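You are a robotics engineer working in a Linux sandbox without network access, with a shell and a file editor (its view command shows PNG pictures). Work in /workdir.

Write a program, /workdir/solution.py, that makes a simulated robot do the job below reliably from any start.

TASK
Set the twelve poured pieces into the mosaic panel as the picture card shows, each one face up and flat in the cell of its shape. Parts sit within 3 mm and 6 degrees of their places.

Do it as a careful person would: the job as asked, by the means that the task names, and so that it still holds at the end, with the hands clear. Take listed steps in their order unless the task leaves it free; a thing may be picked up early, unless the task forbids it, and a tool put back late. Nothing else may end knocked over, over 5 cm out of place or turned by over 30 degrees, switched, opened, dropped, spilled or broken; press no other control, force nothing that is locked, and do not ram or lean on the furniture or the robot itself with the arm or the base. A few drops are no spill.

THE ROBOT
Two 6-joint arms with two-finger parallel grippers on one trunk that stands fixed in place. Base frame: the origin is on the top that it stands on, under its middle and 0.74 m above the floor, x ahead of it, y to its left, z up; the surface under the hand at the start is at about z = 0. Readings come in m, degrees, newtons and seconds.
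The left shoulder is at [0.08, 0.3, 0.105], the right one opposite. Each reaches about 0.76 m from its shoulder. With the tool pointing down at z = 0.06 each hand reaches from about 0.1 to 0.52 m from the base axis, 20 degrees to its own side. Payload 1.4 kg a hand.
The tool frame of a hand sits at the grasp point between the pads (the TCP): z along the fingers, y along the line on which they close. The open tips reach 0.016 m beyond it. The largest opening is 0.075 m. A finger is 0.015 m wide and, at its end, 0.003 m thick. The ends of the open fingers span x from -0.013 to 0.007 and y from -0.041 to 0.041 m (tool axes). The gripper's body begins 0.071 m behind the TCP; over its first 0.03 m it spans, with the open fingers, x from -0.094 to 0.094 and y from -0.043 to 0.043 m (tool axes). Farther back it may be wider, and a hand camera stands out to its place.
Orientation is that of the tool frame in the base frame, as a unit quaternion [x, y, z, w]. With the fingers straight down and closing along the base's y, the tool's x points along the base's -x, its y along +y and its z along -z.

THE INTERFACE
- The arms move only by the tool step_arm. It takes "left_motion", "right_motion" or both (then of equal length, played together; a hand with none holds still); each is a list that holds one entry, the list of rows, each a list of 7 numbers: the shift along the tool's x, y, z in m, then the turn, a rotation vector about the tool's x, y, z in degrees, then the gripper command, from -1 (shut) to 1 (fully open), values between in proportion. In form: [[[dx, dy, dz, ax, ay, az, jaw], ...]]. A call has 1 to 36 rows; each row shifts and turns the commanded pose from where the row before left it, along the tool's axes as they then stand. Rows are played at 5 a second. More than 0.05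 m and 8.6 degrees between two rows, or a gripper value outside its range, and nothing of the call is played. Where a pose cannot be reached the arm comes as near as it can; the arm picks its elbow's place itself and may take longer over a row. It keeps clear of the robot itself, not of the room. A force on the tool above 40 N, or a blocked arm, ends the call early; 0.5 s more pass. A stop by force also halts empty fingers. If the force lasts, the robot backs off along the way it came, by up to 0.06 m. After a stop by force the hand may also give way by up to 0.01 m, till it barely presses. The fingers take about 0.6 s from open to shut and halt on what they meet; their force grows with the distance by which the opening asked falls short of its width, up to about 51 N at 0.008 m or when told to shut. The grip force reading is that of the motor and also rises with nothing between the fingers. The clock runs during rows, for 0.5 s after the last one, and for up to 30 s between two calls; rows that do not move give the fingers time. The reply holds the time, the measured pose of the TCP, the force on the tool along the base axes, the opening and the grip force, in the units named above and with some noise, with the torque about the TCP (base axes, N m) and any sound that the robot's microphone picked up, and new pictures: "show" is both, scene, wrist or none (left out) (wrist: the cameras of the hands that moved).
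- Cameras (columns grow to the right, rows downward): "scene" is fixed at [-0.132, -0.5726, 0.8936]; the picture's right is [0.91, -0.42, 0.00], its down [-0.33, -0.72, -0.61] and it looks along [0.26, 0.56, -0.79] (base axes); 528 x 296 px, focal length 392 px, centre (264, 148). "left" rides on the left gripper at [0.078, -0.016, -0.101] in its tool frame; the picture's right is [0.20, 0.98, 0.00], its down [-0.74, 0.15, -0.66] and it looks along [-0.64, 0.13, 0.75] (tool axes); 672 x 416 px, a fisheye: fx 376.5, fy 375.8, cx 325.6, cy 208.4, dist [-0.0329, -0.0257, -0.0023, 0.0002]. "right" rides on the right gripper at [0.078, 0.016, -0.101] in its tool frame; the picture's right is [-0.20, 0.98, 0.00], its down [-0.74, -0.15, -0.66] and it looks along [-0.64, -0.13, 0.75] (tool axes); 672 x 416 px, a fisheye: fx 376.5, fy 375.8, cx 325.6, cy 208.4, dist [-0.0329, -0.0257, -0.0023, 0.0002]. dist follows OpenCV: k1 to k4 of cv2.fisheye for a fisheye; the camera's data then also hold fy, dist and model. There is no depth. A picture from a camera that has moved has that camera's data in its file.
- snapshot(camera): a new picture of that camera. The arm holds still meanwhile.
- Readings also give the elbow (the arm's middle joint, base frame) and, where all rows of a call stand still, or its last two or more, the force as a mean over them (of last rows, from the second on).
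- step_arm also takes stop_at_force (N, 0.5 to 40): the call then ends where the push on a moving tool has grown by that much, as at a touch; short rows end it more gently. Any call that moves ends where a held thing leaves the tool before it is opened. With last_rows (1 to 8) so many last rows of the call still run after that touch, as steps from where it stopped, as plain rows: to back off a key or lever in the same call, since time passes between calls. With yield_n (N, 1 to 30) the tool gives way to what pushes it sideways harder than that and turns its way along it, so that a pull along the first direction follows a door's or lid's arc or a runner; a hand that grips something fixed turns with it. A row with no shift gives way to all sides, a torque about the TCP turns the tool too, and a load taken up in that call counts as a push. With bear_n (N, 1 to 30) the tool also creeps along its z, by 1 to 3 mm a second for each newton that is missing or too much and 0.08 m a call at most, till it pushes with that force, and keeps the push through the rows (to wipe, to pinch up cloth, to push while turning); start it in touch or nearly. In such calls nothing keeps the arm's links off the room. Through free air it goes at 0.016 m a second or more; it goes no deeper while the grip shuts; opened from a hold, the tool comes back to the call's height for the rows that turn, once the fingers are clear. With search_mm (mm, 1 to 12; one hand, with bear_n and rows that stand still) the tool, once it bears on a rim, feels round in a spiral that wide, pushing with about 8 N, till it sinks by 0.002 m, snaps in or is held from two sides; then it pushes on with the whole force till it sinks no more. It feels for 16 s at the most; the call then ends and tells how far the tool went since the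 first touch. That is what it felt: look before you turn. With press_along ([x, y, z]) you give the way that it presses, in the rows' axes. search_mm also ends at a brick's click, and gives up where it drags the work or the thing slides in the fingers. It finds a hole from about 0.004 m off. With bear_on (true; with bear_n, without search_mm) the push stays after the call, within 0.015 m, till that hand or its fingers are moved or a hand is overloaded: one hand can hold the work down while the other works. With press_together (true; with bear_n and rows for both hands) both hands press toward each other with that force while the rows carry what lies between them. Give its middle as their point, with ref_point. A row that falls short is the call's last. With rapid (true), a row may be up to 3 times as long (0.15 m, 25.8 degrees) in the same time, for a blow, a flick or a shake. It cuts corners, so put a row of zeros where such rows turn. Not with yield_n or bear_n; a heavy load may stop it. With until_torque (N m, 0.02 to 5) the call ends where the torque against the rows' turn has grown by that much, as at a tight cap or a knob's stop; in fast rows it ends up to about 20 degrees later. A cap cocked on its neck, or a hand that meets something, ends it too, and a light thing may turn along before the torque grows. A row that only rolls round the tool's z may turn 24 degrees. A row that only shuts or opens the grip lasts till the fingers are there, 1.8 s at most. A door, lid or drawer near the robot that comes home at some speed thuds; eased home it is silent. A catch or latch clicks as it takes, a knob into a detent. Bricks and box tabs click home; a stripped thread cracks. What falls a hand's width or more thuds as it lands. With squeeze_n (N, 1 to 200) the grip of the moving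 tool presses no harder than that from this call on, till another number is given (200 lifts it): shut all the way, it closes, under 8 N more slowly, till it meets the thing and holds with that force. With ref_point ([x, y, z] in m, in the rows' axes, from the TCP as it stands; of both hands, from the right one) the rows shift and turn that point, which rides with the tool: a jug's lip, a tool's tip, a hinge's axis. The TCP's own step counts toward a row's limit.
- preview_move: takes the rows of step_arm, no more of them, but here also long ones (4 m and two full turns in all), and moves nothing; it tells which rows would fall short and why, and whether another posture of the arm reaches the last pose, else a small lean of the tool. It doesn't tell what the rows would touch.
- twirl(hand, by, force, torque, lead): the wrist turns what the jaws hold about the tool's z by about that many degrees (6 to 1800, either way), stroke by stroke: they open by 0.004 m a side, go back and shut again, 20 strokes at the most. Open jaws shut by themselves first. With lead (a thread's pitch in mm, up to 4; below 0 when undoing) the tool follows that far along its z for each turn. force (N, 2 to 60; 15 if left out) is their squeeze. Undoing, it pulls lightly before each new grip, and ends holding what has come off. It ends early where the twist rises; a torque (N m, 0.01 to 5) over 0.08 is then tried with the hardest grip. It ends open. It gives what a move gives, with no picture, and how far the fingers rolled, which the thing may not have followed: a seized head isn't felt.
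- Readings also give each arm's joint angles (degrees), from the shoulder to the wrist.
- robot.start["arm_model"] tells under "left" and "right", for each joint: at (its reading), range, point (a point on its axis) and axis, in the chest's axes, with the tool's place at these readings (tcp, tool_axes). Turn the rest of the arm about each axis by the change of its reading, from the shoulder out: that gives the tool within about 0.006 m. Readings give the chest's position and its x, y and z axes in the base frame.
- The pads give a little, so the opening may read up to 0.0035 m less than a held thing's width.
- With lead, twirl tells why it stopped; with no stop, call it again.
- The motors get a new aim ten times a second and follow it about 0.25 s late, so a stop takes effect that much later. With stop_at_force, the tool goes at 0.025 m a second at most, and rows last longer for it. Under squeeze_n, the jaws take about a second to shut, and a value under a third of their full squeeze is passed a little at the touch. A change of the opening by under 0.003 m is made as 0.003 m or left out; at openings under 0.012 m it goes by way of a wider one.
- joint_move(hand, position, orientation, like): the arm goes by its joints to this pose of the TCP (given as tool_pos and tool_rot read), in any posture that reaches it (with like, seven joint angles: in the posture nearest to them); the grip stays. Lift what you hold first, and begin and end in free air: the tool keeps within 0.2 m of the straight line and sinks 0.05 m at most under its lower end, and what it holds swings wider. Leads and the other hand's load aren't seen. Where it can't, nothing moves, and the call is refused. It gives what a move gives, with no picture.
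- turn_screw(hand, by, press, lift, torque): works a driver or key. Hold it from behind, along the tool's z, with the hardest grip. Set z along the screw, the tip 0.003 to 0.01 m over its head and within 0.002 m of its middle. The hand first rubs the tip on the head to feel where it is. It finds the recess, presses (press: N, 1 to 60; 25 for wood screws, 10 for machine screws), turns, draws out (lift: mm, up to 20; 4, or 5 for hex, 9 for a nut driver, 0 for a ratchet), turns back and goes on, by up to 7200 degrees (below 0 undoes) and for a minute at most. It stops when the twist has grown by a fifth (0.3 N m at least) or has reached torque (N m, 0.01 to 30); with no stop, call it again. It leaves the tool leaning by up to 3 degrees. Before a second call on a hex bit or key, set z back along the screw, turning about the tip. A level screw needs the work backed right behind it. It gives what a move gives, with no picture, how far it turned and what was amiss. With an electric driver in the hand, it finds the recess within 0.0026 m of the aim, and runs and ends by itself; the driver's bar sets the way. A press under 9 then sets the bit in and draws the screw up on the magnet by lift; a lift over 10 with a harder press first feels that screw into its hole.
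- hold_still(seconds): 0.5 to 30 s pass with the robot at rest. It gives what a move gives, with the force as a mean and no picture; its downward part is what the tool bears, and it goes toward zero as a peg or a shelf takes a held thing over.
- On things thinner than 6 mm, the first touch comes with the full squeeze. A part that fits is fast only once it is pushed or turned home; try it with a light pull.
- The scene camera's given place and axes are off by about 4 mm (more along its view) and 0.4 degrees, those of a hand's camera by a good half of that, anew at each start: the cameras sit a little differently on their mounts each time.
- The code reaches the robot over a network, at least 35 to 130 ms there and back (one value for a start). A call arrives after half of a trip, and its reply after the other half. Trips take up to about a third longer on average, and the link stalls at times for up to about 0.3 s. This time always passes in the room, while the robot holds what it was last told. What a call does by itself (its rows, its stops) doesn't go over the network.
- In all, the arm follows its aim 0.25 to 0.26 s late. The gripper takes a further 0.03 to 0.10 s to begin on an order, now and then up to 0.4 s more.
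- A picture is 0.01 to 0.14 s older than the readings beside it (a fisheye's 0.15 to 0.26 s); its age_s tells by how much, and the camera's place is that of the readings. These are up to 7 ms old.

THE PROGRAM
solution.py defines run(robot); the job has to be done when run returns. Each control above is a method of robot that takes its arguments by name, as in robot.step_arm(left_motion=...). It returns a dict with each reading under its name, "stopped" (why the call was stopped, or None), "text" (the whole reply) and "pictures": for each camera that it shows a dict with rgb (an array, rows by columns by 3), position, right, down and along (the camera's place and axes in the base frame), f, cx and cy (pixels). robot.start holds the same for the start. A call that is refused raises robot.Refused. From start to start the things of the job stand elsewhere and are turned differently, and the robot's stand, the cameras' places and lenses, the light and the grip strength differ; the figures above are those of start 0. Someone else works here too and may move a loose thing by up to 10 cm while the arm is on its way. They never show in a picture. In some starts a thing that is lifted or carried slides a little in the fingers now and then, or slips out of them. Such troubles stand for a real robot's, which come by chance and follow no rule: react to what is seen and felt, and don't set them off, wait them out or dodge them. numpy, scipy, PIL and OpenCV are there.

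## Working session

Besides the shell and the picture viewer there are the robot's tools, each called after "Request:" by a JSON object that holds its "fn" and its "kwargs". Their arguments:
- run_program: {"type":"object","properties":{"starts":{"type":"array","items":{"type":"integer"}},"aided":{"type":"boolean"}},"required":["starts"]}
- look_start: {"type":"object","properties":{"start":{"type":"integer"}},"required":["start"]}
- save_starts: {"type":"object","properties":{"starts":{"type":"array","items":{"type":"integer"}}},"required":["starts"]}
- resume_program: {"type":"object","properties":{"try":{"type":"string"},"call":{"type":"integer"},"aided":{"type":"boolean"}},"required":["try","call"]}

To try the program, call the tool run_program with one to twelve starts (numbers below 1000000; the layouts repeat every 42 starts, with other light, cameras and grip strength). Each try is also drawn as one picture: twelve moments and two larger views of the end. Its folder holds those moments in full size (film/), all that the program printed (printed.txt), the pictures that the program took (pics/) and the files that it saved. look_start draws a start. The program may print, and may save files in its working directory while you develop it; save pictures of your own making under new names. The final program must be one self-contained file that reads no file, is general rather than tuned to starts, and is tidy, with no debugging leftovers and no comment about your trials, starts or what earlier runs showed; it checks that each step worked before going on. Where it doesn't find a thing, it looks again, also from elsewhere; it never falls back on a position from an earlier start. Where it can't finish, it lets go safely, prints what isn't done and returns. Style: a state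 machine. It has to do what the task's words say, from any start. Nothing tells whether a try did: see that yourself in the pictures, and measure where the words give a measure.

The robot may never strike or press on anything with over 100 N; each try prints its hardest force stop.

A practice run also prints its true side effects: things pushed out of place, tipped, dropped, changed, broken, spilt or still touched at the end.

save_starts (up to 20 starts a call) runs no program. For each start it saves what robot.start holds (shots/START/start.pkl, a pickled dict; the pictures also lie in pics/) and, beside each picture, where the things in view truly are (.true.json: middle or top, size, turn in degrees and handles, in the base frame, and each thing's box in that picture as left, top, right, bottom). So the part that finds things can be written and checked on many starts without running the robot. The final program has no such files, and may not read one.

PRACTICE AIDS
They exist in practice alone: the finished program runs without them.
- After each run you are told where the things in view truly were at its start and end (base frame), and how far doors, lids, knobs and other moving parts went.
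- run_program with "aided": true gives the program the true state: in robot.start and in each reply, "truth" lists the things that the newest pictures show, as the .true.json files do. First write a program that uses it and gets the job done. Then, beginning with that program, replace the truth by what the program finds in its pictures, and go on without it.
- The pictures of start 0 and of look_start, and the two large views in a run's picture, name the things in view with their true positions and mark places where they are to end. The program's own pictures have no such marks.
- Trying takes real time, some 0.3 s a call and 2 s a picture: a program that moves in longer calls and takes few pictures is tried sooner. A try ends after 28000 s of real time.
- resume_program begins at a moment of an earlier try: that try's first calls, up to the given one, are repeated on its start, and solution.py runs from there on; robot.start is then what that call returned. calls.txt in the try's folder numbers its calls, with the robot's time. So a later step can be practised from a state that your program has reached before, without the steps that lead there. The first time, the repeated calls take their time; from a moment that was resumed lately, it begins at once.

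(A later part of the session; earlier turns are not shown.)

```bash
cd /workdir; cat src/d_arm.py src/e_belief.py src/e_spot.py
```

```text
# ---------------------------------------------------------------- the arms

SIDES = {"left": 1, "right": -1}
DOWN = np.diag([-1.0, 1.0, -1.0])
LOWEST = np.array([-148, -88, 2, -88, 2, -118]) * DEG
HIGHEST = np.array([173, 118, 175, 88, 178, 118]) * DEG
UPPER_ARM, FOREARM, WRIST = 0.264, np.array([0.245, 0, 0.06]), 0.074
WRIST_TO_TOOL = np.array([0.044, 0, 0.1663])
SHOULDER_OFFSET = 0.02
CRANK = np.arctan2(FOREARM[2], FOREARM[0])


def arm_base(side):
    return np.array([0.06, 0.3 * side, 0.105])


def skeleton(side, q):
    """Shoulder, elbow and both wrist joints, and the tool's pose, at six joint angles."""
    r = about_z(-side * q[0])
    shoulder = arm_base(side) + r[:, 0] * SHOULDER_OFFSET
    r = r @ about_y(q[1])
    elbow = shoulder + r[:, 2] * UPPER_ARM
    r = r @ about_y(q[2] - np.pi / 2)
    bend = elbow + r @ FOREARM
    r = r @ about_y(q[3] - np.pi / 2)
    wrist = bend - r[:, 2] * WRIST
    r = r @ about_x(side * (q[4] - np.pi / 2)) @ about_z(side * q[5]) @ DOWN
    return np.array([shoulder, elbow, bend, wrist]), pose(r, wrist + r @ WRIST_TO_TOOL)


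def tool_at(side, q):
    return skeleton(side, q)[1]


def joints_for(side, tool):
    """The joint angles for a tool pose; beyond its reach the arm is taken as stretched."""
    wrist = tool[:3, 3] - tool[:3, :3] @ WRIST_TO_TOOL - arm_base(side)
    bearing = np.arctan2(wrist[1], wrist[0])
    r = about_z(-bearing) @ tool[:3, :3] @ DOWN
    pitch, roll = np.arctan2(r[0, 2], r[2, 2]), -np.arcsin(min(1, max(-1, r[1, 2])))
    out = np.hypot(wrist[0], wrist[1]) - SHOULDER_OFFSET + WRIST * np.sin(pitch)
    up = wrist[2] + WRIST * np.cos(pitch)
    fore = length(FOREARM)
    elbow = np.arccos(min(1, max(-1, (out ** 2 + up ** 2 - UPPER_ARM ** 2 - fore ** 2) / (2 * UPPER_ARM * fore))))
    lift = np.arctan2(out, up) - np.arctan2(fore * np.sin(elbow), UPPER_ARM + fore * np.cos(elbow))
    return np.array([-side * bearing, lift, elbow + CRANK, pitch + np.pi - lift - elbow - CRANK,
                     np.pi / 2 + side * roll, side * np.arctan2(r[1, 0], r[1, 1])])


def slack(q):
    """How far the joints are from their ends, and the elbow from being nearly straight."""
    return min((q - LOWEST).min(), (HIGHEST - q).min(), (q[2] - CRANK - 15 * DEG) / 2)



class Interrupted(Exception):
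    """A move ended early: on a force, at the edge of the reach, or because the load was lost."""


class Arm:
    """Drives one soft arm to readings of its joints: rows are queued, then played together."""

    FRICTION = np.array([0.15, 0.33, 0.22, 0.27, 0.3, 0.27]) * DEG

    def __init__(self, robot, hand):
        self.robot, self.hand, self.side = robot, hand, SIDES[hand]
        self.sag = np.zeros(6)
        self.rows = []
        self.gap = OPEN
        self.read(robot.start)
        self.aim = self.tool
        axes = np.array([self.picture[name] for name in ("right", "down", "along")]).T
        self.camera = inverse(self.tool) @ pose(turn(turn_vector(axes)), self.picture["position"])

    def read(self, reply):
        self.tool = pose(Rotation.from_quat(reply[self.hand + "_tool_rot"]).as_matrix(), reply[self.hand + "_tool_pos"])
        self.joints = self.goal = joints_for(self.side, self.tool)
        self.opening = reply[self.hand + "_opening"]
        self.picture = reply.get("pictures", {}).get(self.hand)

    def jump(self, joints):
        """Goes through free air by the joints, after which the commanded pose is known exactly."""
        aim = tool_at(self.side, joints + self.sag)
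        self.read(self.robot.joint_move(
            hand=self.hand, position=aim[:3, 3].tolist(), like=np.insert(joints / DEG, 2, 0).tolist(),
            orientation=Rotation.from_matrix(aim[:3, :3]).as_quat().tolist()))
        self.aim = aim

    def row(self, start, end):
        step = step_between(start, end)
        return [*step[:3].tolist(), *(step[3:] / DEG).tolist(), 2 * min(float(self.gap), OPEN) / OPEN - 1]

    def can_follow(self, postures):
        """Whether the robot would take the arm through these postures, 36 at the most."""
        aims = [self.aim] + [tool_at(self.side, joints) for joints in postures]
        reply = self.robot.preview_move(**{self.hand + "_motion": [list(map(self.row, aims, aims[1:]))]})
        note("preview", reply["text"])  #D
        return "would fall short" not in reply["text"]

    def head_for(self, joints, stride=0.045, rows=1):
        """Queues a straight move, aimed beyond the goal by what friction will hold back."""
        if slack(joints) < -4 * DEG:
            raise Interrupted("the goal is beyond the joints' range")
        heading = np.clip((joints - self.goal) / (0.1 * DEG), -1, 1)
        step = step_between(self.aim, tool_at(self.side, joints + self.sag + self.FRICTION * heading))
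        count = max(rows, int(length(step[:3]) / stride) + 1, int(length(step[3:]) / (8.4 * DEG)) + 1)
        aims = [nudged(self.aim, step * k / count) for k in range(count + 1)]
        self.rows += map(self.row, aims, aims[1:])
        self.aim, self.goal = aims[-1], joints

    def wait(self, rows):
        self.rows += [self.row(self.aim, self.aim)] * rows

    def play(self, look=True, free=True):
        """Plays the queued rows and lets the arm settle. In free air it learns how it sags."""
        self.wait(2)
        rows, self.rows, goal = self.rows, [], self.goal
        while rows:
            part, rows = rows[:36], rows[36:]
            reply = self.robot.step_arm(**{self.hand + "_motion": [part]}, show="wrist" if look and not rows else "none")
            note("move", self.hand, self.joints, goal, joints_for(self.side, self.aim), self.sag.copy(), free)  #D
            self.read(reply)
            if reply["stopped"] or "out of reach" in reply["text"]:
                self.aim = self.tool
                raise Interrupted(reply["stopped"] or "out of reach")
        if np.abs(goal - self.joints).max() > 6 * DEG:
            self.aim = self.tool
            raise Interrupted("the arm is far from its goal")
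        if free:
            self.sag += 0.6 * (goal - self.joints)


# ---------------------------------------------------------------- where things are

PANEL = len(SHAPES)


class Belief:
    """A Kalman filter over the places of the things and the errors of the arms' readings.

    An arm has six joint offsets, a fixed error of its tool's pose, and a passing one that
    fades as it moves. A thing has x, y and yaw.
    """

    JOINT_DOUBT = np.array([1, 1, 1.5, 2, 1.5, 2.5]) * DEG
    FIXED_DOUBT = np.array([3 * MM, 3 * MM, 2 * MM, DEG, DEG, DEG])
    PASSING_DOUBT = np.array([2 * MM, 2 * MM, 1.2 * MM, 0.7 * DEG, 0.7 * DEG, 0.7 * DEG])
    FIT_DOUBT = np.array([0.1 * MM, 0.1 * MM, 0.15 * MM, 0.1 * DEG, 0.1 * DEG, 0.1 * DEG])

    def __init__(self):
        doubt = np.r_[np.tile(np.r_[self.JOINT_DOUBT, self.FIXED_DOUBT, self.PASSING_DOUBT], 2), np.ones(3 * PANEL + 3)]
        self.mean, self.covariance = np.zeros(len(doubt)), np.diag(doubt ** 2)
        self.last = {side: np.zeros(6) for side in SIDES.values()}
        self.known = set()

    @staticmethod
    def arm_slots(side):
        return np.arange(18) + (0 if side > 0 else 18)

    @staticmethod
    def thing_slots(thing):
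        return np.arange(3) + 36 + 3 * thing

    def place(self, thing):
        return lying(*self.mean[self.thing_slots(thing)])

    def enter(self, thing, place, doubt=0.03):
        """Takes a thing to lie at a place, whatever was known of it."""
        slots = self.thing_slots(thing)
        self.mean[slots] = place[0, 3], place[1, 3], yaw_of(place)
        self.covariance[slots] = self.covariance[:, slots] = 0
        self.covariance[slots, slots] = np.array([doubt, doubt, 15 * doubt]) ** 2
        self.known.add(thing)

    def loosen(self, thing, by):
        slots = self.thing_slots(thing)
        self.covariance[slots, slots] += np.array([by, by, 10 * by]) ** 2

    def fading(self, side, joints):
        return np.exp(-length(joints - self.last[side]) / (100 * DEG))

    def arm_at(self, side, joints):
        slots, keep = self.arm_slots(side)[12:], self.fading(side, joints) * 0.97
        self.mean[slots] *= keep
        self.covariance[slots] *= keep
        self.covariance[:, slots] *= keep
        self.covariance[slots, slots] += (1 - keep ** 2) * self.PASSING_DOUBT ** 2
        self.last[side] = joints

    def tool(self, side, joints):
        """The true pose of a tool at a reading of its joints."""
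        errors = self.mean[self.arm_slots(side)]
        return nudged(tool_at(side, joints + errors[:6]), errors[6:12] + errors[12:] * self.fading(side, joints))

    def joints(self, side, tool):
        """The reading at which a tool truly has a pose."""
        errors = self.mean[self.arm_slots(side)]
        passing = errors[12:] * self.fading(side, joints_for(side, tool) - errors[:6])
        return joints_for(side, tool @ inverse(nudged(np.eye(4), errors[6:12] + passing))) - errors[:6]

    def expect(self, side, thing):
        """A thing's pose in the tool's frame, the state's slots it depends on, and its slopes."""
        def seen(x):
            return inverse(nudged(tool_at(side, self.last[side] + x[:6]), x[6:12] + x[12:18])) @ lying(*x[18:])
        slots = np.r_[self.arm_slots(side), self.thing_slots(thing)]
        state = self.mean[slots]
        here = seen(state)
        changes = np.array([inverse(here) @ seen(state + d) for d in np.eye(21) * 1e-5]) / 1e-5
        return here, slots, np.c_[changes[:, :3, 3], changes[:, 2, 1], changes[:, 0, 2], changes[:, 1, 0]].T

    def doubt(self, side, thing):
        """The covariance of a thing's expected pose, along its own axes."""
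        _, slots, slopes = self.expect(side, thing)
        return slopes @ self.covariance[np.ix_(slots, slots)] @ slopes.T

    def update(self, side, thing, seen, information):
        """Takes in a thing's pose in the tool's frame; a big surprise means that it was moved."""
        noise = np.linalg.inv(information + np.eye(6)) + np.diag(self.FIT_DOUBT ** 2)
        for _ in range(2):
            here, slots, slopes = self.expect(side, thing)
            surprise = step_between(here, seen)
            shared = self.covariance[:, slots] @ slopes.T
            weight = np.linalg.inv(slopes @ shared[slots] + noise)
            note("update", side, thing, surprise, surprise @ weight @ surprise)  #D
            if surprise @ weight @ surprise < 50:
                self.mean += shared @ weight @ surprise
                self.covariance -= shared @ weight @ shared.T
                self.covariance = (self.covariance + self.covariance.T) / 2
                return True
            self.enter(thing, self.tool(side, self.last[side]) @ seen)
        return False


# ---------------------------------------------------------------- spotting things in a picture

GRID = 4 * MM
TABLE = lattice(np.arange(-0.06, 0.8, GRID), np.arange(-0.75, 0.9, GRID))
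PATCH = lattice(*[np.arange(-12, 13) * GRID] * 2)
YAWS = np.arange(36) * 10 * DEG


def paint(hues):
    """A hue and its threefold angle, so that a product tells near hues from the same."""
    angle, strength = np.arctan2(hues[..., 1:], hues[..., :1]), length(hues)[..., None]
    return np.concatenate([hues, strength * np.cos(3 * angle), strength * np.sin(3 * angle)], -1)


def piece_template(shape, yaw):
    points = PATCH @ about_z(yaw)[:2, :2]
    beyond = shape.outline.outside(points)
    inside = ramp(-beyond, -GRID / 2, GRID / 2)
    template = np.dstack([inside - 0.7 * (1 - inside) * (beyond < 9 * MM),
                          0.5 * inside[..., None] * paint(shape.hues(points))])
    return template.ravel() / (template[..., 0].clip(0).sum() - template[..., 0].clip(max=0).sum() + inside.sum())


PIECE_TEMPLATES = np.array([piece_template(shape, yaw) for shape in SHAPES for yaw in YAWS], np.float32)


def peaks(image, width, least):
    """Rows and columns of the local maxima, highest first."""
    found = np.argwhere((image == cv2.dilate(image, np.ones((width, width), np.uint8))) & (image > least))
    kept = []
    for at in found[np.argsort(-image[tuple(found.T)])]:
        if all(length(at - other) > width / 2 for other in kept):
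            kept.append(at)
    return kept


def piece_guesses(view, to_tool, bodies, height=0.0):
    """For each vivid patch at a height, the likeliest pieces with their places."""
    top, foot = (moved(to_tool, at_height(TABLE, height + z)) for z in (THICKNESS, 2 * MM))
    shown = view.shows(top, bodies)
    vivid = np.minimum(view.tones_at(top)[0], view.tones_at(foot)[0]) * shown
    layers = np.dstack([2 * vivid - shown, paint(unit(view.hues(top)) * vivid[..., None])]).astype(np.float32)
    layers = np.pad(layers, ((15, 15), (15, 15), (0, 0)))
    steps = np.array(list(itertools.product(range(-3, 4), repeat=2)))
    for row, column in peaks(cv2.GaussianBlur(vivid, (0, 0), 3), 11, 0.45):
        patches = np.array([layers[r:r + 25, c:c + 25].ravel() for r, c in steps + (row + 3, column + 3)])
        scores = (patches @ PIECE_TEMPLATES.T).reshape(len(steps), len(SHAPES), len(YAWS))
        best = scores.max(0)
        best *= (best >= np.roll(best, 1, 1)) & (best >= np.roll(best, -1, 1))
        order = [np.unravel_index(k, best.shape) for k in np.argsort(-best, axis=None)[:4]]
        yield [(int(piece), lying(*(TABLE[row, column] + GRID * steps[scores[:, piece, k].argmax()]), YAWS[k], height))
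               for piece, k in order if best[piece, k] > 0.4]


def likeness(view, piece, frame, bodies=()):
    """How well the colours on a piece's face at a pose agree with its part of the picture."""
    points = at_height(PATCH[SHAPES[piece].outline.outside(PATCH) < -2 * MM], THICKNESS)
    shown = view.shows(moved(frame, points), bodies)
    seen = paint(view.hues(moved(frame, points[shown])))
    return (seen * paint(SHAPES[piece].hues(points[shown]))).sum() / (length(seen).sum() * 2 ** 0.5 + 0.15 * len(points))


def panel_guesses(view, to_tool):
    """(score, place) of the two patches most like the panel, empty or filled."""
    table = TABLE[::2, ::2]
    points = moved(to_tool, at_height(table, FLOOR))
    vivid, dark, _ = view.tones_at(points)
    covered = ((2 * np.maximum(vivid, dark) - 1) * view.shows(points)).astype(np.float32)
    scores = []
    for yaw in YAWS[:18]:
        beyond = BOARD.outside(lattice(*[np.arange(-21, 22) * 2 * GRID] * 2) @ about_z(yaw)[:2, :2])
        template = np.where(beyond < 0, 1, -1.5 * (beyond < 0.024)).astype(np.float32)
        scores.append(cv2.filter2D(covered, -1, template / np.abs(template).sum(), borderType=cv2.BORDER_CONSTANT))
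    best, turned = np.max(scores, 0), np.argmax(scores, 0)
    return [(best[row, column], lying(*table[row, column], YAWS[turned[row, column]]))
            for row, column in peaks(best, 15, 0.2)[:2]]


def find_card(looks):
    """The card's frame from (view, base to tool) pairs: where its picture fits best, or None."""
    points = lattice(np.linspace(-0.105, 0.105, 15), np.linspace(-0.08, 0.08, 9)).reshape(-1, 2)
    points = np.concatenate([points[RIB_FIELD.outside(points) < -3 * MM], RIB_FIELD.inset(3 * MM).rim(0.03),
                             RIB_FIELD.inset(-6 * MM).rim(0.03)])
    inside = RIB_FIELD.outside(points) < 0
    wanted, face = hue_at(points), moved(CARD_PICTURE, at_height(points * CARD_SCALE, 0))

    def score(places):
        spots = np.array([moved(lying(*place), face) for place in places])
        total = np.zeros(len(places))
        for view, to_tool in looks:
            seen = moved(to_tool, spots)
            vivid, dark, _ = view.tones_at(seen)
            agree = np.where(inside, (view.hues(seen) * wanted).sum(-1) - 0.5 * vivid - 0.2, 0.5 * (dark - vivid))
            total += (agree * view.shows(seen)).sum(1)
        return total

    places = np.array(list(itertools.product(np.arange(0.35, 0.8, 0.04), np.arange(-0.5, 0.6, 0.05),
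                                             np.arange(-120, -59, 30) * DEG)))
    for step in (0.02, 0.01, 0.01, 0.005, 0.005, 0.0025):
        best = places[score(places).argmax()]
        places = best + np.array(list(itertools.product((-1, 0, 1), repeat=3))) * (step, step, 8 * step)
    scores = score(places)
    note("card", scores.max())  #D
    return lying(*places[scores.argmax()]) if scores.max() > 8 else None


def find_bottles(looks):
    """Where bottles stand: a white label between two bands of one vivid colour."""
    table = TABLE[::2, ::2]
    total, count = np.zeros(table.shape[:2], np.float32), np.zeros(table.shape[:2], np.float32)
    for view, to_tool in looks:
        out = view.eye(to_tool)[:2] - table
        front = table + unit(out) * BOTTLE_RADIUS
        across = unit(out)[..., ::-1] * (0.014, -0.014)
        low, label, high = (np.array([moved(to_tool, at_height(front + side * across, z)) for side in (-1, 0, 1) for z in heights])
                            for heights in ((0.008, 0.028), (0.05, 0.08), (0.1, 0.12)))
        bands = (view.hues(low).mean(0) * view.hues(high).mean(0)).sum(-1).clip(0)
        vivid, _, white = view.tones_at(label).mean(1)
        shown = view.shows(low[2]) & view.shows(high[2])
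        total += shown * bands * np.minimum(1 - vivid, 3 * white)
        count += shown
    score = total / (count + 0.3)
    note("bottles", [(table[tuple(at)], score[tuple(at)], count[tuple(at)]) for at in peaks(score, 9, 0.1)])  #D
    return [table[row, column] for row, column in peaks(score, 9, 0.3)]


def find_clutter(looks):
    """The squares of the table that no view shows free of white, dark or vivid things."""
    free = np.zeros(TABLE.shape[:2], bool)
    for view, to_tool in looks:
        low, high = (moved(to_tool, at_height(TABLE, z)) for z in (0.012, 0.035))
        vivid, dark, _ = view.tones_at(low)
        free |= view.shows(low) & view.shows(high) & (np.maximum(np.maximum(vivid, dark), view.tones_at(high)[2]) < 0.6)
    return ~free
```

```bash
cd /workdir; cat src/f_world.py
```

```text
# ---------------------------------------------------------------- following the things by sight

def piece_outline(view, piece, bodies=()):
    def outline(frame):
        edges = contour(SHAPES[piece].solid.edges, view.eye(frame))
        edges = edges[view.shows(moved(frame, edges[:, 0]), bodies)]
        return edges, np.full(len(edges), VIVID)
    return outline


def lid_outline(view, piece, bodies):
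    """The outline of a piece's face, which is all that shows of it among its neighbours."""
    def outline(frame):
        edges = contour(SHAPES[piece].lid.edges, view.eye(frame))
        edges = edges[view.shows(moved(frame, edges[:, 0]), bodies)]
        return edges, np.full(len(edges), LIT)
    return outline


def panel_outline(view, on_panel, seated, bodies):
    """The outlines of the ribs, the board and the faces of the seated pieces."""
    def outline(frame):
        eye = view.eye(frame)
        board = contour(BOARD_SOLID.edges, eye)
        parts = [(contour(RIB_EDGES, eye), GOLD), (board[~RIB_FIELD_SOLID.hides(eye, board[:, 0])], DARK)]
        for piece in seated:
            lid = contour(SHAPES[piece].lid.edges, view.eye(frame @ on_panel[piece])) @ on_panel[piece][:3, :3].T
            parts.append((lid + (on_panel[piece][:3, 3], (0, 0, 0)), LIT))
        edges = np.concatenate([part for part, _ in parts])
        cue = np.concatenate([np.full(len(part), kind) for part, kind in parts])
        pieces = [(SHAPES[piece].core if piece in seated else SHAPES[piece].solid, frame @ place)
                  for piece, place in on_panel.items()]
        shown = view.shows(moved(frame, edges[:, 0]), [*bodies, *pieces])
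        return edges[shown], cue[shown]
    return outline


def finger_outline(view):
    edges = finger_contour(view.opening)

    def outline(frame):
        shown = view.frames(view.pixels(moved(frame, edges[:, 0])))
        return edges[shown], np.full(shown.sum(), DARK)
    return outline


def best_fit(view, outline, guess, doubt, enough=0.8):
    """Fits an outline from ever farther starts round a guess, till one fit is good enough."""
    gap = length(view.eye(guess)) / 18
    span = min(3, int(2 * np.sqrt(doubt[0, 0] + doubt[1, 1]) / gap))
    best = None
    for x, y in sorted(itertools.product(range(-span, span + 1), repeat=2), key=lambda start: np.hypot(*start)):
        fit = Fit(view, outline, guess, doubt, (14, 9, 5, 3, 2), guess @ shift(x * gap, y * gap))
        if best is None or fit.merit() > best.merit():
            best = fit
        if best.merit() > enough:
            break
    return best


def calibrate(views):
    """Corrects the place of a camera on its hand by the open fingers in its views."""
    fits = [Fit(view, finger_outline(view), np.eye(4), doubt_of(2.5, 3, 0.25, 0.25), (14, 9, 5, 3, 2)) for view in views]
    best = max(fits, key=Fit.merit)
    if best.support > 0.75:
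        views[0].arm.camera = inverse(best.pose) @ views[0].arm.camera
    note("camera", views[0].arm.hand, views[0].arm.camera, [fit.support for fit in fits], best.pose[:3, 3])  #D
    return best.support > 0.75


class Load:
    """A piece in the fingers. Its marbling tells whether it has slid since the last look."""

    FACE = lattice(*[np.arange(-36, 37, 1.5) * MM] * 2)
    SLIDES = [shift(x * MM, 0, TIP + z * MM) @ pose(about_y(tilt * DEG)) @ shift(z=-TIP)
              for x in np.arange(-8, 8.1, 0.8) for z in range(-2, 8, 2) for tilt in range(-20, 21, 5)]

    def __init__(self, piece, in_hand):
        self.piece, self.in_hand = piece, in_hand
        self.points = self.marbling = None

    def remember(self, view, in_hand):
        points = at_height(self.FACE[SHAPES[self.piece].outline.outside(self.FACE) < -2.5 * MM], THICKNESS)
        self.in_hand, self.points = in_hand, points[view.shows(moved(in_hand, points))]
        self.marbling = view.pattern(moved(in_hand, self.points))

    def match(self, view, in_hand):
        return view.pattern(moved(in_hand, self.points)) @ self.marbling

    def measure(self, view):
        """Finds the piece by its outline alone; False if it doesn't show."""
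        outline = piece_outline(view, self.piece)
        fit = best_fit(view, outline, self.in_hand, doubt_of(2, 1.5, 1.2, 6))
        if fit.support < 0.85:
            slid = best_fit(view, outline, self.in_hand, doubt_of(5, 4, 12, 12))
            fit = slid if slid.support > fit.support + 0.12 else fit
        note("fit", view, "held", fit)  #D
        if fit.support > 0.75:
            self.remember(view, fit.pose)
        return fit.support > 0.75

    def follow(self, view):
        """Keeps the pose in the hand unless another suits both outline and marbling clearly better."""
        if self.marbling is None:
            return self.measure(view)
        outline = piece_outline(view, self.piece)
        still = Fit(view, outline, self.in_hand, doubt_of(0.02, 0.02, 0.02, 0.02), (2,))
        unmoved = self.match(view, self.in_hand)
        options = [(still.support + unmoved + 0.12, still)]
        if unmoved < 0.95:
            starts = sorted((slide @ self.in_hand for slide in self.SLIDES), key=lambda start: -self.match(view, start))
            fits = [Fit(view, outline, start, doubt_of(1, 1, 2, 2), (5, 3, 2)) for start in starts[:5]]
            fits.append(best_fit(view, outline, self.in_hand, doubt_of(4, 3, 10, 8)))
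            options += [(fit.support + self.match(view, fit.pose), fit) for fit in fits if self.match(view, fit.pose) > unmoved]
        score, best = max(options, key=lambda option: option[0])
        note("fit", view, "held", best)  #D
        if best is not still or score < 1.4: say("  slid %.2f -> %.2f" % (options[0][0], score), step_between(self.in_hand, best.pose) / UNITS)  #D
        if score < 1.15:
            return self.measure(view)
        self.remember(view, self.in_hand if best is still else best.pose)
        return True


class World:
    """What the cameras have made out: the panel, the pieces on and off it, and what is in the way."""

    def __init__(self):
        self.belief = Belief()
        self.on_panel = {}
        self.load = None
        self.card, self.bottles = None, []
        self.free_room = np.ones(TABLE.shape[:2], np.float32)

    def loose(self):
        """The pieces that lie on the table."""
        return sorted(self.belief.known - {PANEL})

    def seated(self):
        return [piece for piece, place in self.on_panel.items() if SHAPES[piece].is_seated(place)]

    def held(self):
        return {self.load.piece} if self.load else set()

    def missing(self):
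        return set(range(PANEL + 1)) - self.belief.known - set(self.on_panel) - self.held()

    def forget(self, thing):
        self.belief.known.discard(thing)
        self.on_panel.pop(thing, None)

    def place(self, thing):
        if thing in self.on_panel:
            return self.belief.place(PANEL) @ self.on_panel[thing]
        return self.belief.place(thing)

    def tool(self, posture):
        """The true pose of the tool of an arm, or of a view."""
        return self.belief.tool(posture.side, posture.joints)

    def bodies(self, view, pieces):
        """Those of some pieces that can hide something in a view, and the held one, as it sees them."""
        to_tool = inverse(self.tool(view))
        bodies = [(SHAPES[piece].solid, to_tool @ self.place(piece)) for piece in pieces]
        bodies = [(solid, frame) for solid, frame in bodies if view.frames(view.pixels(frame[:3, 3]), -80)]
        return bodies + [(SHAPES[piece].solid, self.load.in_hand) for piece in self.held()]

    def outline(self, view, thing):
        if thing == PANEL:
            return panel_outline(view, self.on_panel, self.seated(), self.bodies(view, self.loose()))
        bodies = self.bodies(view, set(self.loose()) - {thing} | set(self.on_panel))
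        if PANEL in self.belief.known:
            bodies.append((BOARD_SOLID, inverse(self.tool(view)) @ self.place(PANEL)))
        return piece_outline(view, thing, bodies)

    def track(self, view, thing):
        """Looks for a thing where it is expected: True if it is there, None if it is out of sight."""
        outline, guess = self.outline(view, thing), self.belief.expect(view.side, thing)[0]
        if len(outline(guess)[0]) < (100 if thing == PANEL else 50) or not view.looks_down_on(guess):
            return None
        fit = best_fit(view, outline, guess, 4 * self.belief.doubt(view.side, thing))
        note("fit", view, thing, fit)  #D
        return fit.merit() > 0.62 and self.belief.update(view.side, thing, fit.pose, fit.information)

    def confirm(self, view, piece):
        """Whether a piece shows flat in its cell; None if too little of its place is in sight."""
        panel = self.belief.expect(view.side, PANEL)[0]
        outline = lid_outline(view, piece, self.bodies(view, set(self.on_panel) - {piece}))
        seat = panel @ SHAPES[piece].seat
        if len(outline(seat)[0]) < 0.5 * length(SHAPES[piece].outline.ends - SHAPES[piece].outline.corners).sum() / (2.9 * MM):
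            return None
        fit = Fit(view, outline, seat, doubt_of(0.5, 0.15, 0.2, 0.8), (4, 3, 2))
        note("fit", view, ("seat", piece), fit)  #D
        if fit.support > 0.72 and likeness(view, piece, fit.pose) > 0.35:
            self.on_panel[piece] = SHAPES[piece].seat
            return True
        return False

    def locate_on_panel(self, view, piece):
        """Finds a piece that lies on the panel near where it was last known, however it is cocked."""
        panel = self.belief.expect(view.side, PANEL)[0]
        outline = lid_outline(view, piece, self.bodies(view, set(self.on_panel) - {piece}))
        last = panel @ levelled(self.on_panel[piece], FLOOR)
        fits = [best_fit(view, outline, last @ shift(z=rise * MM), doubt_of(5, 4, 6, 6), 0.85) for rise in (3, 7, 15)]
        best = max(fits, key=Fit.merit)
        note("fit", view, ("askew", piece), best)  #D
        found = best.merit() > 0.62 and likeness(view, piece, best.pose) > 0.5
        if found:
            self.on_panel[piece] = inverse(panel) @ best.pose
        return found

    def find_panel(self, views):
        """Seeks the panel anywhere on the table that the views look down on."""
        guesses = [(score, view, place) for view in views for score, place in panel_guesses(view, inverse(self.tool(view)))
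                   if view.looks_down_on(inverse(self.tool(view)) @ place)]
        for _, view, place in sorted(guesses, key=lambda guess: -guess[0])[:8]:
            outline = self.outline(view, PANEL)
            fit = max((best_fit(view, outline, inverse(self.tool(view)) @ place @ lying(0, 0, flip), doubt_of(9, 6, 3, 6))
                       for flip in (0, np.pi)), key=Fit.merit)
            note("fit", view, "find panel", fit)  #D
            found = self.tool(view) @ fit.pose
            if fit.support > 0.72 and fit.count > 200 and abs(found[2, 3]) < 0.03 and tilt_of(found) < 10 * DEG:
                self.belief.enter(PANEL, found, 0.006)
                return True
        return False

    def find_pieces(self, views):
        """Spots the pieces on the table, and takes up those that are new or have been moved."""
        sightings = []
        for view in views:
            to_tool = inverse(self.tool(view))
            bodies = self.bodies(view, self.on_panel)
            bodies += [(CARD, to_tool @ self.card)] if self.card is not None else []
            for piece, place in itertools.chain(*piece_guesses(view, to_tool, bodies)):
                if piece not in self.on_panel and piece not in self.held():
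                    fit = Fit(view, piece_outline(view, piece, bodies), to_tool @ place, doubt_of(6, 6, 3, 8), (12, 8, 5, 3, 2))
                    quality = fit.support * likeness(view, piece, fit.pose, bodies) * ramp(fit.count, -150, 100)
                    if quality > 0.68:
                        note("fit", view, ("spot", piece), fit)  #D
                        sightings.append((quality - 0.2 * length(view.eye(fit.pose)), piece, self.tool(view) @ fit.pose))
        taken = {}
        for _, piece, place in sorted(sightings, key=lambda sighting: -sighting[0]):
            if piece not in taken and all(length((place - other)[:2, 3]) > 0.035 for other in taken.values()):
                taken[piece] = place
                change = step_between(self.place(piece), place)
                if piece not in self.belief.known or length(change[:2]) > 0.012 or abs(change[5]) > 10 * DEG:
                    self.belief.enter(piece, place, 0.006)

    def take_in(self, views):
        """Brings everything up to date that some views show."""
        def track_all(things):
            outcomes = collections.defaultdict(set)
            for view in views:
                self.belief.arm_at(view.side, view.joints)
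                for thing in things:
                    outcomes[self.track(view, thing)].add(thing)
            return outcomes

        panel = track_all(self.belief.known & {PANEL})
        if not panel[True] and not panel[None] - panel[False] and self.find_panel(views):
            panel = track_all([PANEL])
        self.find_pieces(views)
        return panel[True] | track_all(self.loose())[True]

    def find_obstacles(self, views):
        looks = [(view, inverse(self.tool(view))) for view in views]
        self.card, self.bottles = find_card(looks), find_bottles(looks)
        clutter = find_clutter(looks)
        for thing in self.belief.known:
            outline = BOARD if thing == PANEL else SHAPES[thing].outline
            clutter &= outline.outside(moved(inverse(self.place(thing)), at_height(TABLE, 0))) > 0.022
        clutter = cv2.morphologyEx(clutter.astype(np.uint8), cv2.MORPH_OPEN, np.ones((3, 3), np.uint8))
        self.free_room = cv2.distanceTransform(1 - clutter, cv2.DIST_L2, 3) * np.float32(GRID)
        note("obstacles", self.card, self.bottles, clutter)  #D

    def clutter_room(self, points):
        """How far points of the table are from low things that are no part of the job."""
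        cells = np.round((points[..., :2] - TABLE[0, 0]) / GRID).astype(int).clip(0, np.array(TABLE.shape[:2]) - 1)
        return self.free_room[cells[..., 0], cells[..., 1]]
```

```bash
cd /workdir; cat src/g_plan.py
```

```text
# ---------------------------------------------------------------- planning

TRAVEL = 50 * MM
SHALLOW, DEEP = 6.5 * MM, 11 * MM
FINGER_FACE = np.array([(x, 0, z) for z in np.arange(0, 16.1, 1)
                        for x in np.linspace(-7.2 - 0.3 * (16 - z), 5.3, 9)]) * MM
# Balls that cover the hand: x, y, z and radius (mm, tool axes); the last is the camera.
HAND_BALLS = np.array([*((x, y, -86, 17) for x in (-80, -45, -10) for y in (-29, 29)),
                       *((x, y, -55, 15) for x in (-55, -30, -5) for y in (-46, 46)),
                       *((-15, y, -22, 12) for y in (-38, 38)),
                       *((-44, 0, z, 34) for z in (-120, -160, -200)),
                       (30, 0, -110, 28), (78, 0, -101, 30)]) * MM


def pinches(outline):
    """Ways to pinch an outline: (cost, whether a pad lies flush on a side, frame, width).

    The frame lies midway between the pads and has the tool's axes.
    """
    rim = outline.rim(0.25 * MM)
    flush = [(normal, True) for normal in outline.normals]
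    askew = [(about_z(angle)[:2, 0], False) for angle in np.arange(0, 180, 12) * DEG]
    ways = []
    for closing, on_side in flush + askew:
        sideways = np.array([-closing[1], closing[0]])
        along, across = rim @ closing, rim @ sideways
        side = across[along > along.max() - 0.02 * MM]
        options = []
        for offset in np.arange(-12, 13) * MM:
            core, pad = (along[np.abs(across - offset) < half] for half in (2 * MM, 7 * MM))
            slants = np.array([pad.max() - core.max(), core.min() - pad.min()]) / (5 * MM)
            if slants.max() < 0.3 and np.ptp(core) < OPEN - 9 * MM and (
                    not on_side or side.min() + 5 * MM < offset < side.max() - 5 * MM):
                cost = 4 * slants.sum() + (offset / (11 * MM)) ** 2 + (0 if on_side else 1)
                options.append((cost, offset, (core.max() + core.min()) / 2, np.ptp(core)))
        if options:
            cost, offset, middle, width = min(options)
            yaw = np.arctan2(-closing[0], closing[1])
            ways += [(cost, on_side, lying(*(offset * sideways + middle * closing), yaw + flip) @ pose(DOWN), width)
                     for flip in (0, np.pi)]
    return ways


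class Grasp:
    """The tool's pose in a piece's frame, leaning about the closing line, its tips at a depth."""

    def __init__(self, pinch, lean, depth):
        cost, _, frame, self.width = pinch
        face = FINGER_FACE @ about_y(lean).T
        face = face[face[:, 2] > face[:, 2].max() - depth]
        self.tool = frame @ pose(about_y(lean), (-face[:, 0].mean(), 0, depth - THICKNESS - face[:, 2].max()))
        self.depth = depth
        self.cost = cost + (lean / (14 * DEG)) ** 2
        self.gap = min(OPEN, self.width + 16 * MM)


PINCHES = [pinches(shape.outline) for shape in SHAPES]
FINE_GRASPS = [[Grasp(pinch, lean * DEG, SHALLOW) for pinch in ways if pinch[1] for lean in (0, -10, 10, -20)]
               for ways in PINCHES]
FIRM_GRASPS = [[Grasp(pinch, lean * DEG, DEEP) for pinch in ways for lean in (0, -15, 15, -25, 25, -33, -40, -46)]
               for ways in PINCHES]


def raised(p, by):
    return shift(z=by) @ p


Plan = collections.namedtuple("Plan", "cost piece side grasp spot")


def cheapest(plans):
    return sorted((plan for plan in plans if plan.cost < np.inf), key=lambda plan: plan.cost)


class Planner:
    """Rates postures and finds ways between them that keep clear of what stands about.

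    A plan takes a piece to a spot on the table, or, where spot is None, into its cell.
    """

    def __init__(self, world):
        self.world = world
        self.barred = set()

    def table_room(self, points, but=None):
        """How far points are, in plan view, from the panel and the pieces on the table."""
        gaps = [np.ones(points.shape[:-1])]
        for thing in self.world.belief.known - {but}:
            place = self.world.place(thing)
            if thing == PANEL or length(points[..., :2] - place[:2, 3]).min() < 0.12:
                gaps.append((BOARD if thing == PANEL else SHAPES[thing].outline).outside(moved(inverse(place), points)))
        return np.min(gaps, axis=0)

    def clearance(self, side, joints):
        """The least room round the hand and the forearm."""
        (_, elbow, bend, wrist), tool = skeleton(side, joints)
        centres = np.concatenate([moved(tool, HAND_BALLS[:, :3]), [elbow, (elbow + bend) / 2, bend, wrist]])
        radii = np.r_[HAND_BALLS[:, 3], [0.04] * 4]
        floor = np.full(len(centres), 0.004)
        low = centres[:, 2] - radii < 0.035
        if low.any():
            floor[low] += 0.016 * (self.table_room(centres[low]) < radii[low])
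            floor[low] += 0.01 * (self.world.clutter_room(centres[low]) < radii[low])
        posts = [((0, 0), 0.045, 0.1), (arm_base(side)[:2], 0.05, 0.15), (arm_base(-side)[:2], 0.09, 0.45)]
        posts += [(middle, BOTTLE_RADIUS + 12 * MM, BOTTLE_HEIGHT) for middle in self.world.bottles]
        gaps = [np.maximum(length(centres[:, :2] - middle) - radius, centres[:, 2] - top) for middle, radius, top in posts]
        if self.world.card is not None:
            gaps.append(CARD.outside(moved(inverse(self.world.card), centres)) - 4 * MM)
        return (np.min([centres[:, 2] - floor, *gaps], axis=0) - radii).min()

    def rate(self, side, tool, lift):
        """What it costs to work at a pose and to rise from it; infinite where that can't be."""
        joints = [self.world.belief.joints(side, raised(tool, by)) for by in (0, lift)]
        spare = min(map(slack, joints))
        room = self.clearance(side, joints[0]) if spare > 3 * DEG else -1
        if room < 0:
            return np.inf
        return 3 * ramp(-spare, -16 * DEG, -3 * DEG) ** 2 + 4 * ramp(-room, -0.02, 0) ** 2

    def pick_cost(self, side, piece, grasp, place):
        """The cost of having the open fingers round a piece at a place."""
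        tool = place @ grasp.tool
        cost = np.inf if (side, grasp) in self.barred else self.rate(side, tool, TRAVEL)
        if cost < np.inf and place[2, 3] < FLOOR / 2:
            tips = moved(tool, np.array([(x, y * (grasp.gap / 2 + 3 * MM), TIP) for x in (-0.01, 0.006) for y in (-1, 1)]))
            cost += 8 * ramp(-self.table_room(tips, piece).min(), -0.01, 0.002) ** 2
            cost += 2.5 * ramp(-self.world.clutter_room(tips).min(), -0.02, 0)
        return cost

    def set_costs(self, piece):
        """Plans with the cost of setting a piece; it is least with the camera facing the panel's middle."""
        plans = []
        for side, grasp in itertools.product(SIDES.values(), FINE_GRASPS[piece]):
            tool = SHAPES[piece].seat @ grasp.tool
            facing_out = ramp(-tool[:2, 0] @ tool[:2, 3], -0.03, 0.08)
            cost = grasp.cost + self.rate(side, self.world.place(PANEL) @ tool, TRAVEL - FLOOR) + 1.5 * facing_out
            plans.append(Plan(cost, piece, side, grasp, None))
        return cheapest(plans)

    def transfers(self, piece):
        """Plans that take a piece right into its cell."""
        return cheapest(plan._replace(cost=plan.cost + self.pick_cost(plan.side, piece, plan.grasp, self.world.place(piece)))
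                        for plan in self.set_costs(piece))

    def free_spots(self, piece):
        """Free places on the table within easy reach, each with a cost for the want of room."""
        points = at_height(lattice(np.arange(0.14, 0.47, 0.02), np.arange(-0.4, 0.41, 0.02)).reshape(-1, 2), 0)
        room = np.minimum(self.table_room(points, piece), self.world.clutter_room(points))
        spots = []
        for k in np.argsort(-room):
            if room[k] > 0.043 and all(length(points[k, :2] - other) > 0.055 for _, other in spots):
                spots.append((3 * ramp(-room[k], -0.07, -0.043), points[k, :2]))
        return spots

    def relocations(self, piece):
        """Plans that lay a piece down where it can be taken better."""
        place, onward = self.world.place(piece), self.set_costs(piece)[:8]
        picks = cheapest(Plan(0.5 * grasp.cost + self.pick_cost(side, piece, grasp, place), piece, side, grasp, None)
                         for side, grasp in itertools.product(SIDES.values(), FIRM_GRASPS[piece]))
        picks = [plan for side in SIDES.values() for plan in [pick for pick in picks if pick.side == side][:4]]
        plans = []
        for (crowding, point), yaw in itertools.product(self.free_spots(piece) if picks else [], YAWS[::4]):
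            spot = lying(*point, yaw)
            way = length(point - place[:2, 3]) + length(point - self.world.place(PANEL)[:2, 3])
            firsts = cheapest(pick._replace(cost=pick.cost + self.pick_cost(pick.side, piece, pick.grasp, spot)) for pick in picks)
            if firsts:
                then = min([20 + 30 * way] + [plan.cost + self.pick_cost(plan.side, piece, plan.grasp, spot) for plan in onward])
                plans.append(firsts[0]._replace(cost=firsts[0].cost + then + crowding + 2 * way + 2, spot=spot))
        return cheapest(plans)

    def route(self, side, start, end):
        """Postures along a level way from one to another, drawn in or raised if need be."""
        def tucked(joints, radius, rise):
            tool = tool_at(side, joints)
            out = tool[:2, 3] - arm_base(side)[:2]
            return joints_for(side, shift(*(unit(out) * (radius - length(out))), rise) @ tool)

        def leg(a, b):
            count = int(np.abs(b - a).max() / (7.5 * DEG)) + 1
            low, high = tool_at(side, a)[2, 3], tool_at(side, b)[2, 3]
            for part in np.arange(1, count + 1) / count:
                between = a + (b - a) * part
                tool = tool_at(side, between)
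                level = joints_for(side, raised(tool, max(0, low + (high - low) * part - tool[2, 3])))
                yield level if slack(level) > 0 else between

        wanted = min(0.015, self.clearance(side, start), self.clearance(side, end)) - 2 * MM
        ways = []
        for radius, rise in ((None, 0), (0.3, 0), (0.24, 0.04), (0.24, 0.12)):
            stops = [start, *([tucked(start, radius, rise), tucked(end, radius, rise)] if radius else []), end]
            way = [joints for a, b in zip(stops, stops[1:]) for joints in leg(a, b)]
            room = min(self.clearance(side, joints) if slack(joints) > -2 * DEG else -1 for joints in way)
            if room > wanted:
                return way
            ways.append((room, way))
        return max(ways, key=lambda option: option[0])[1]
```

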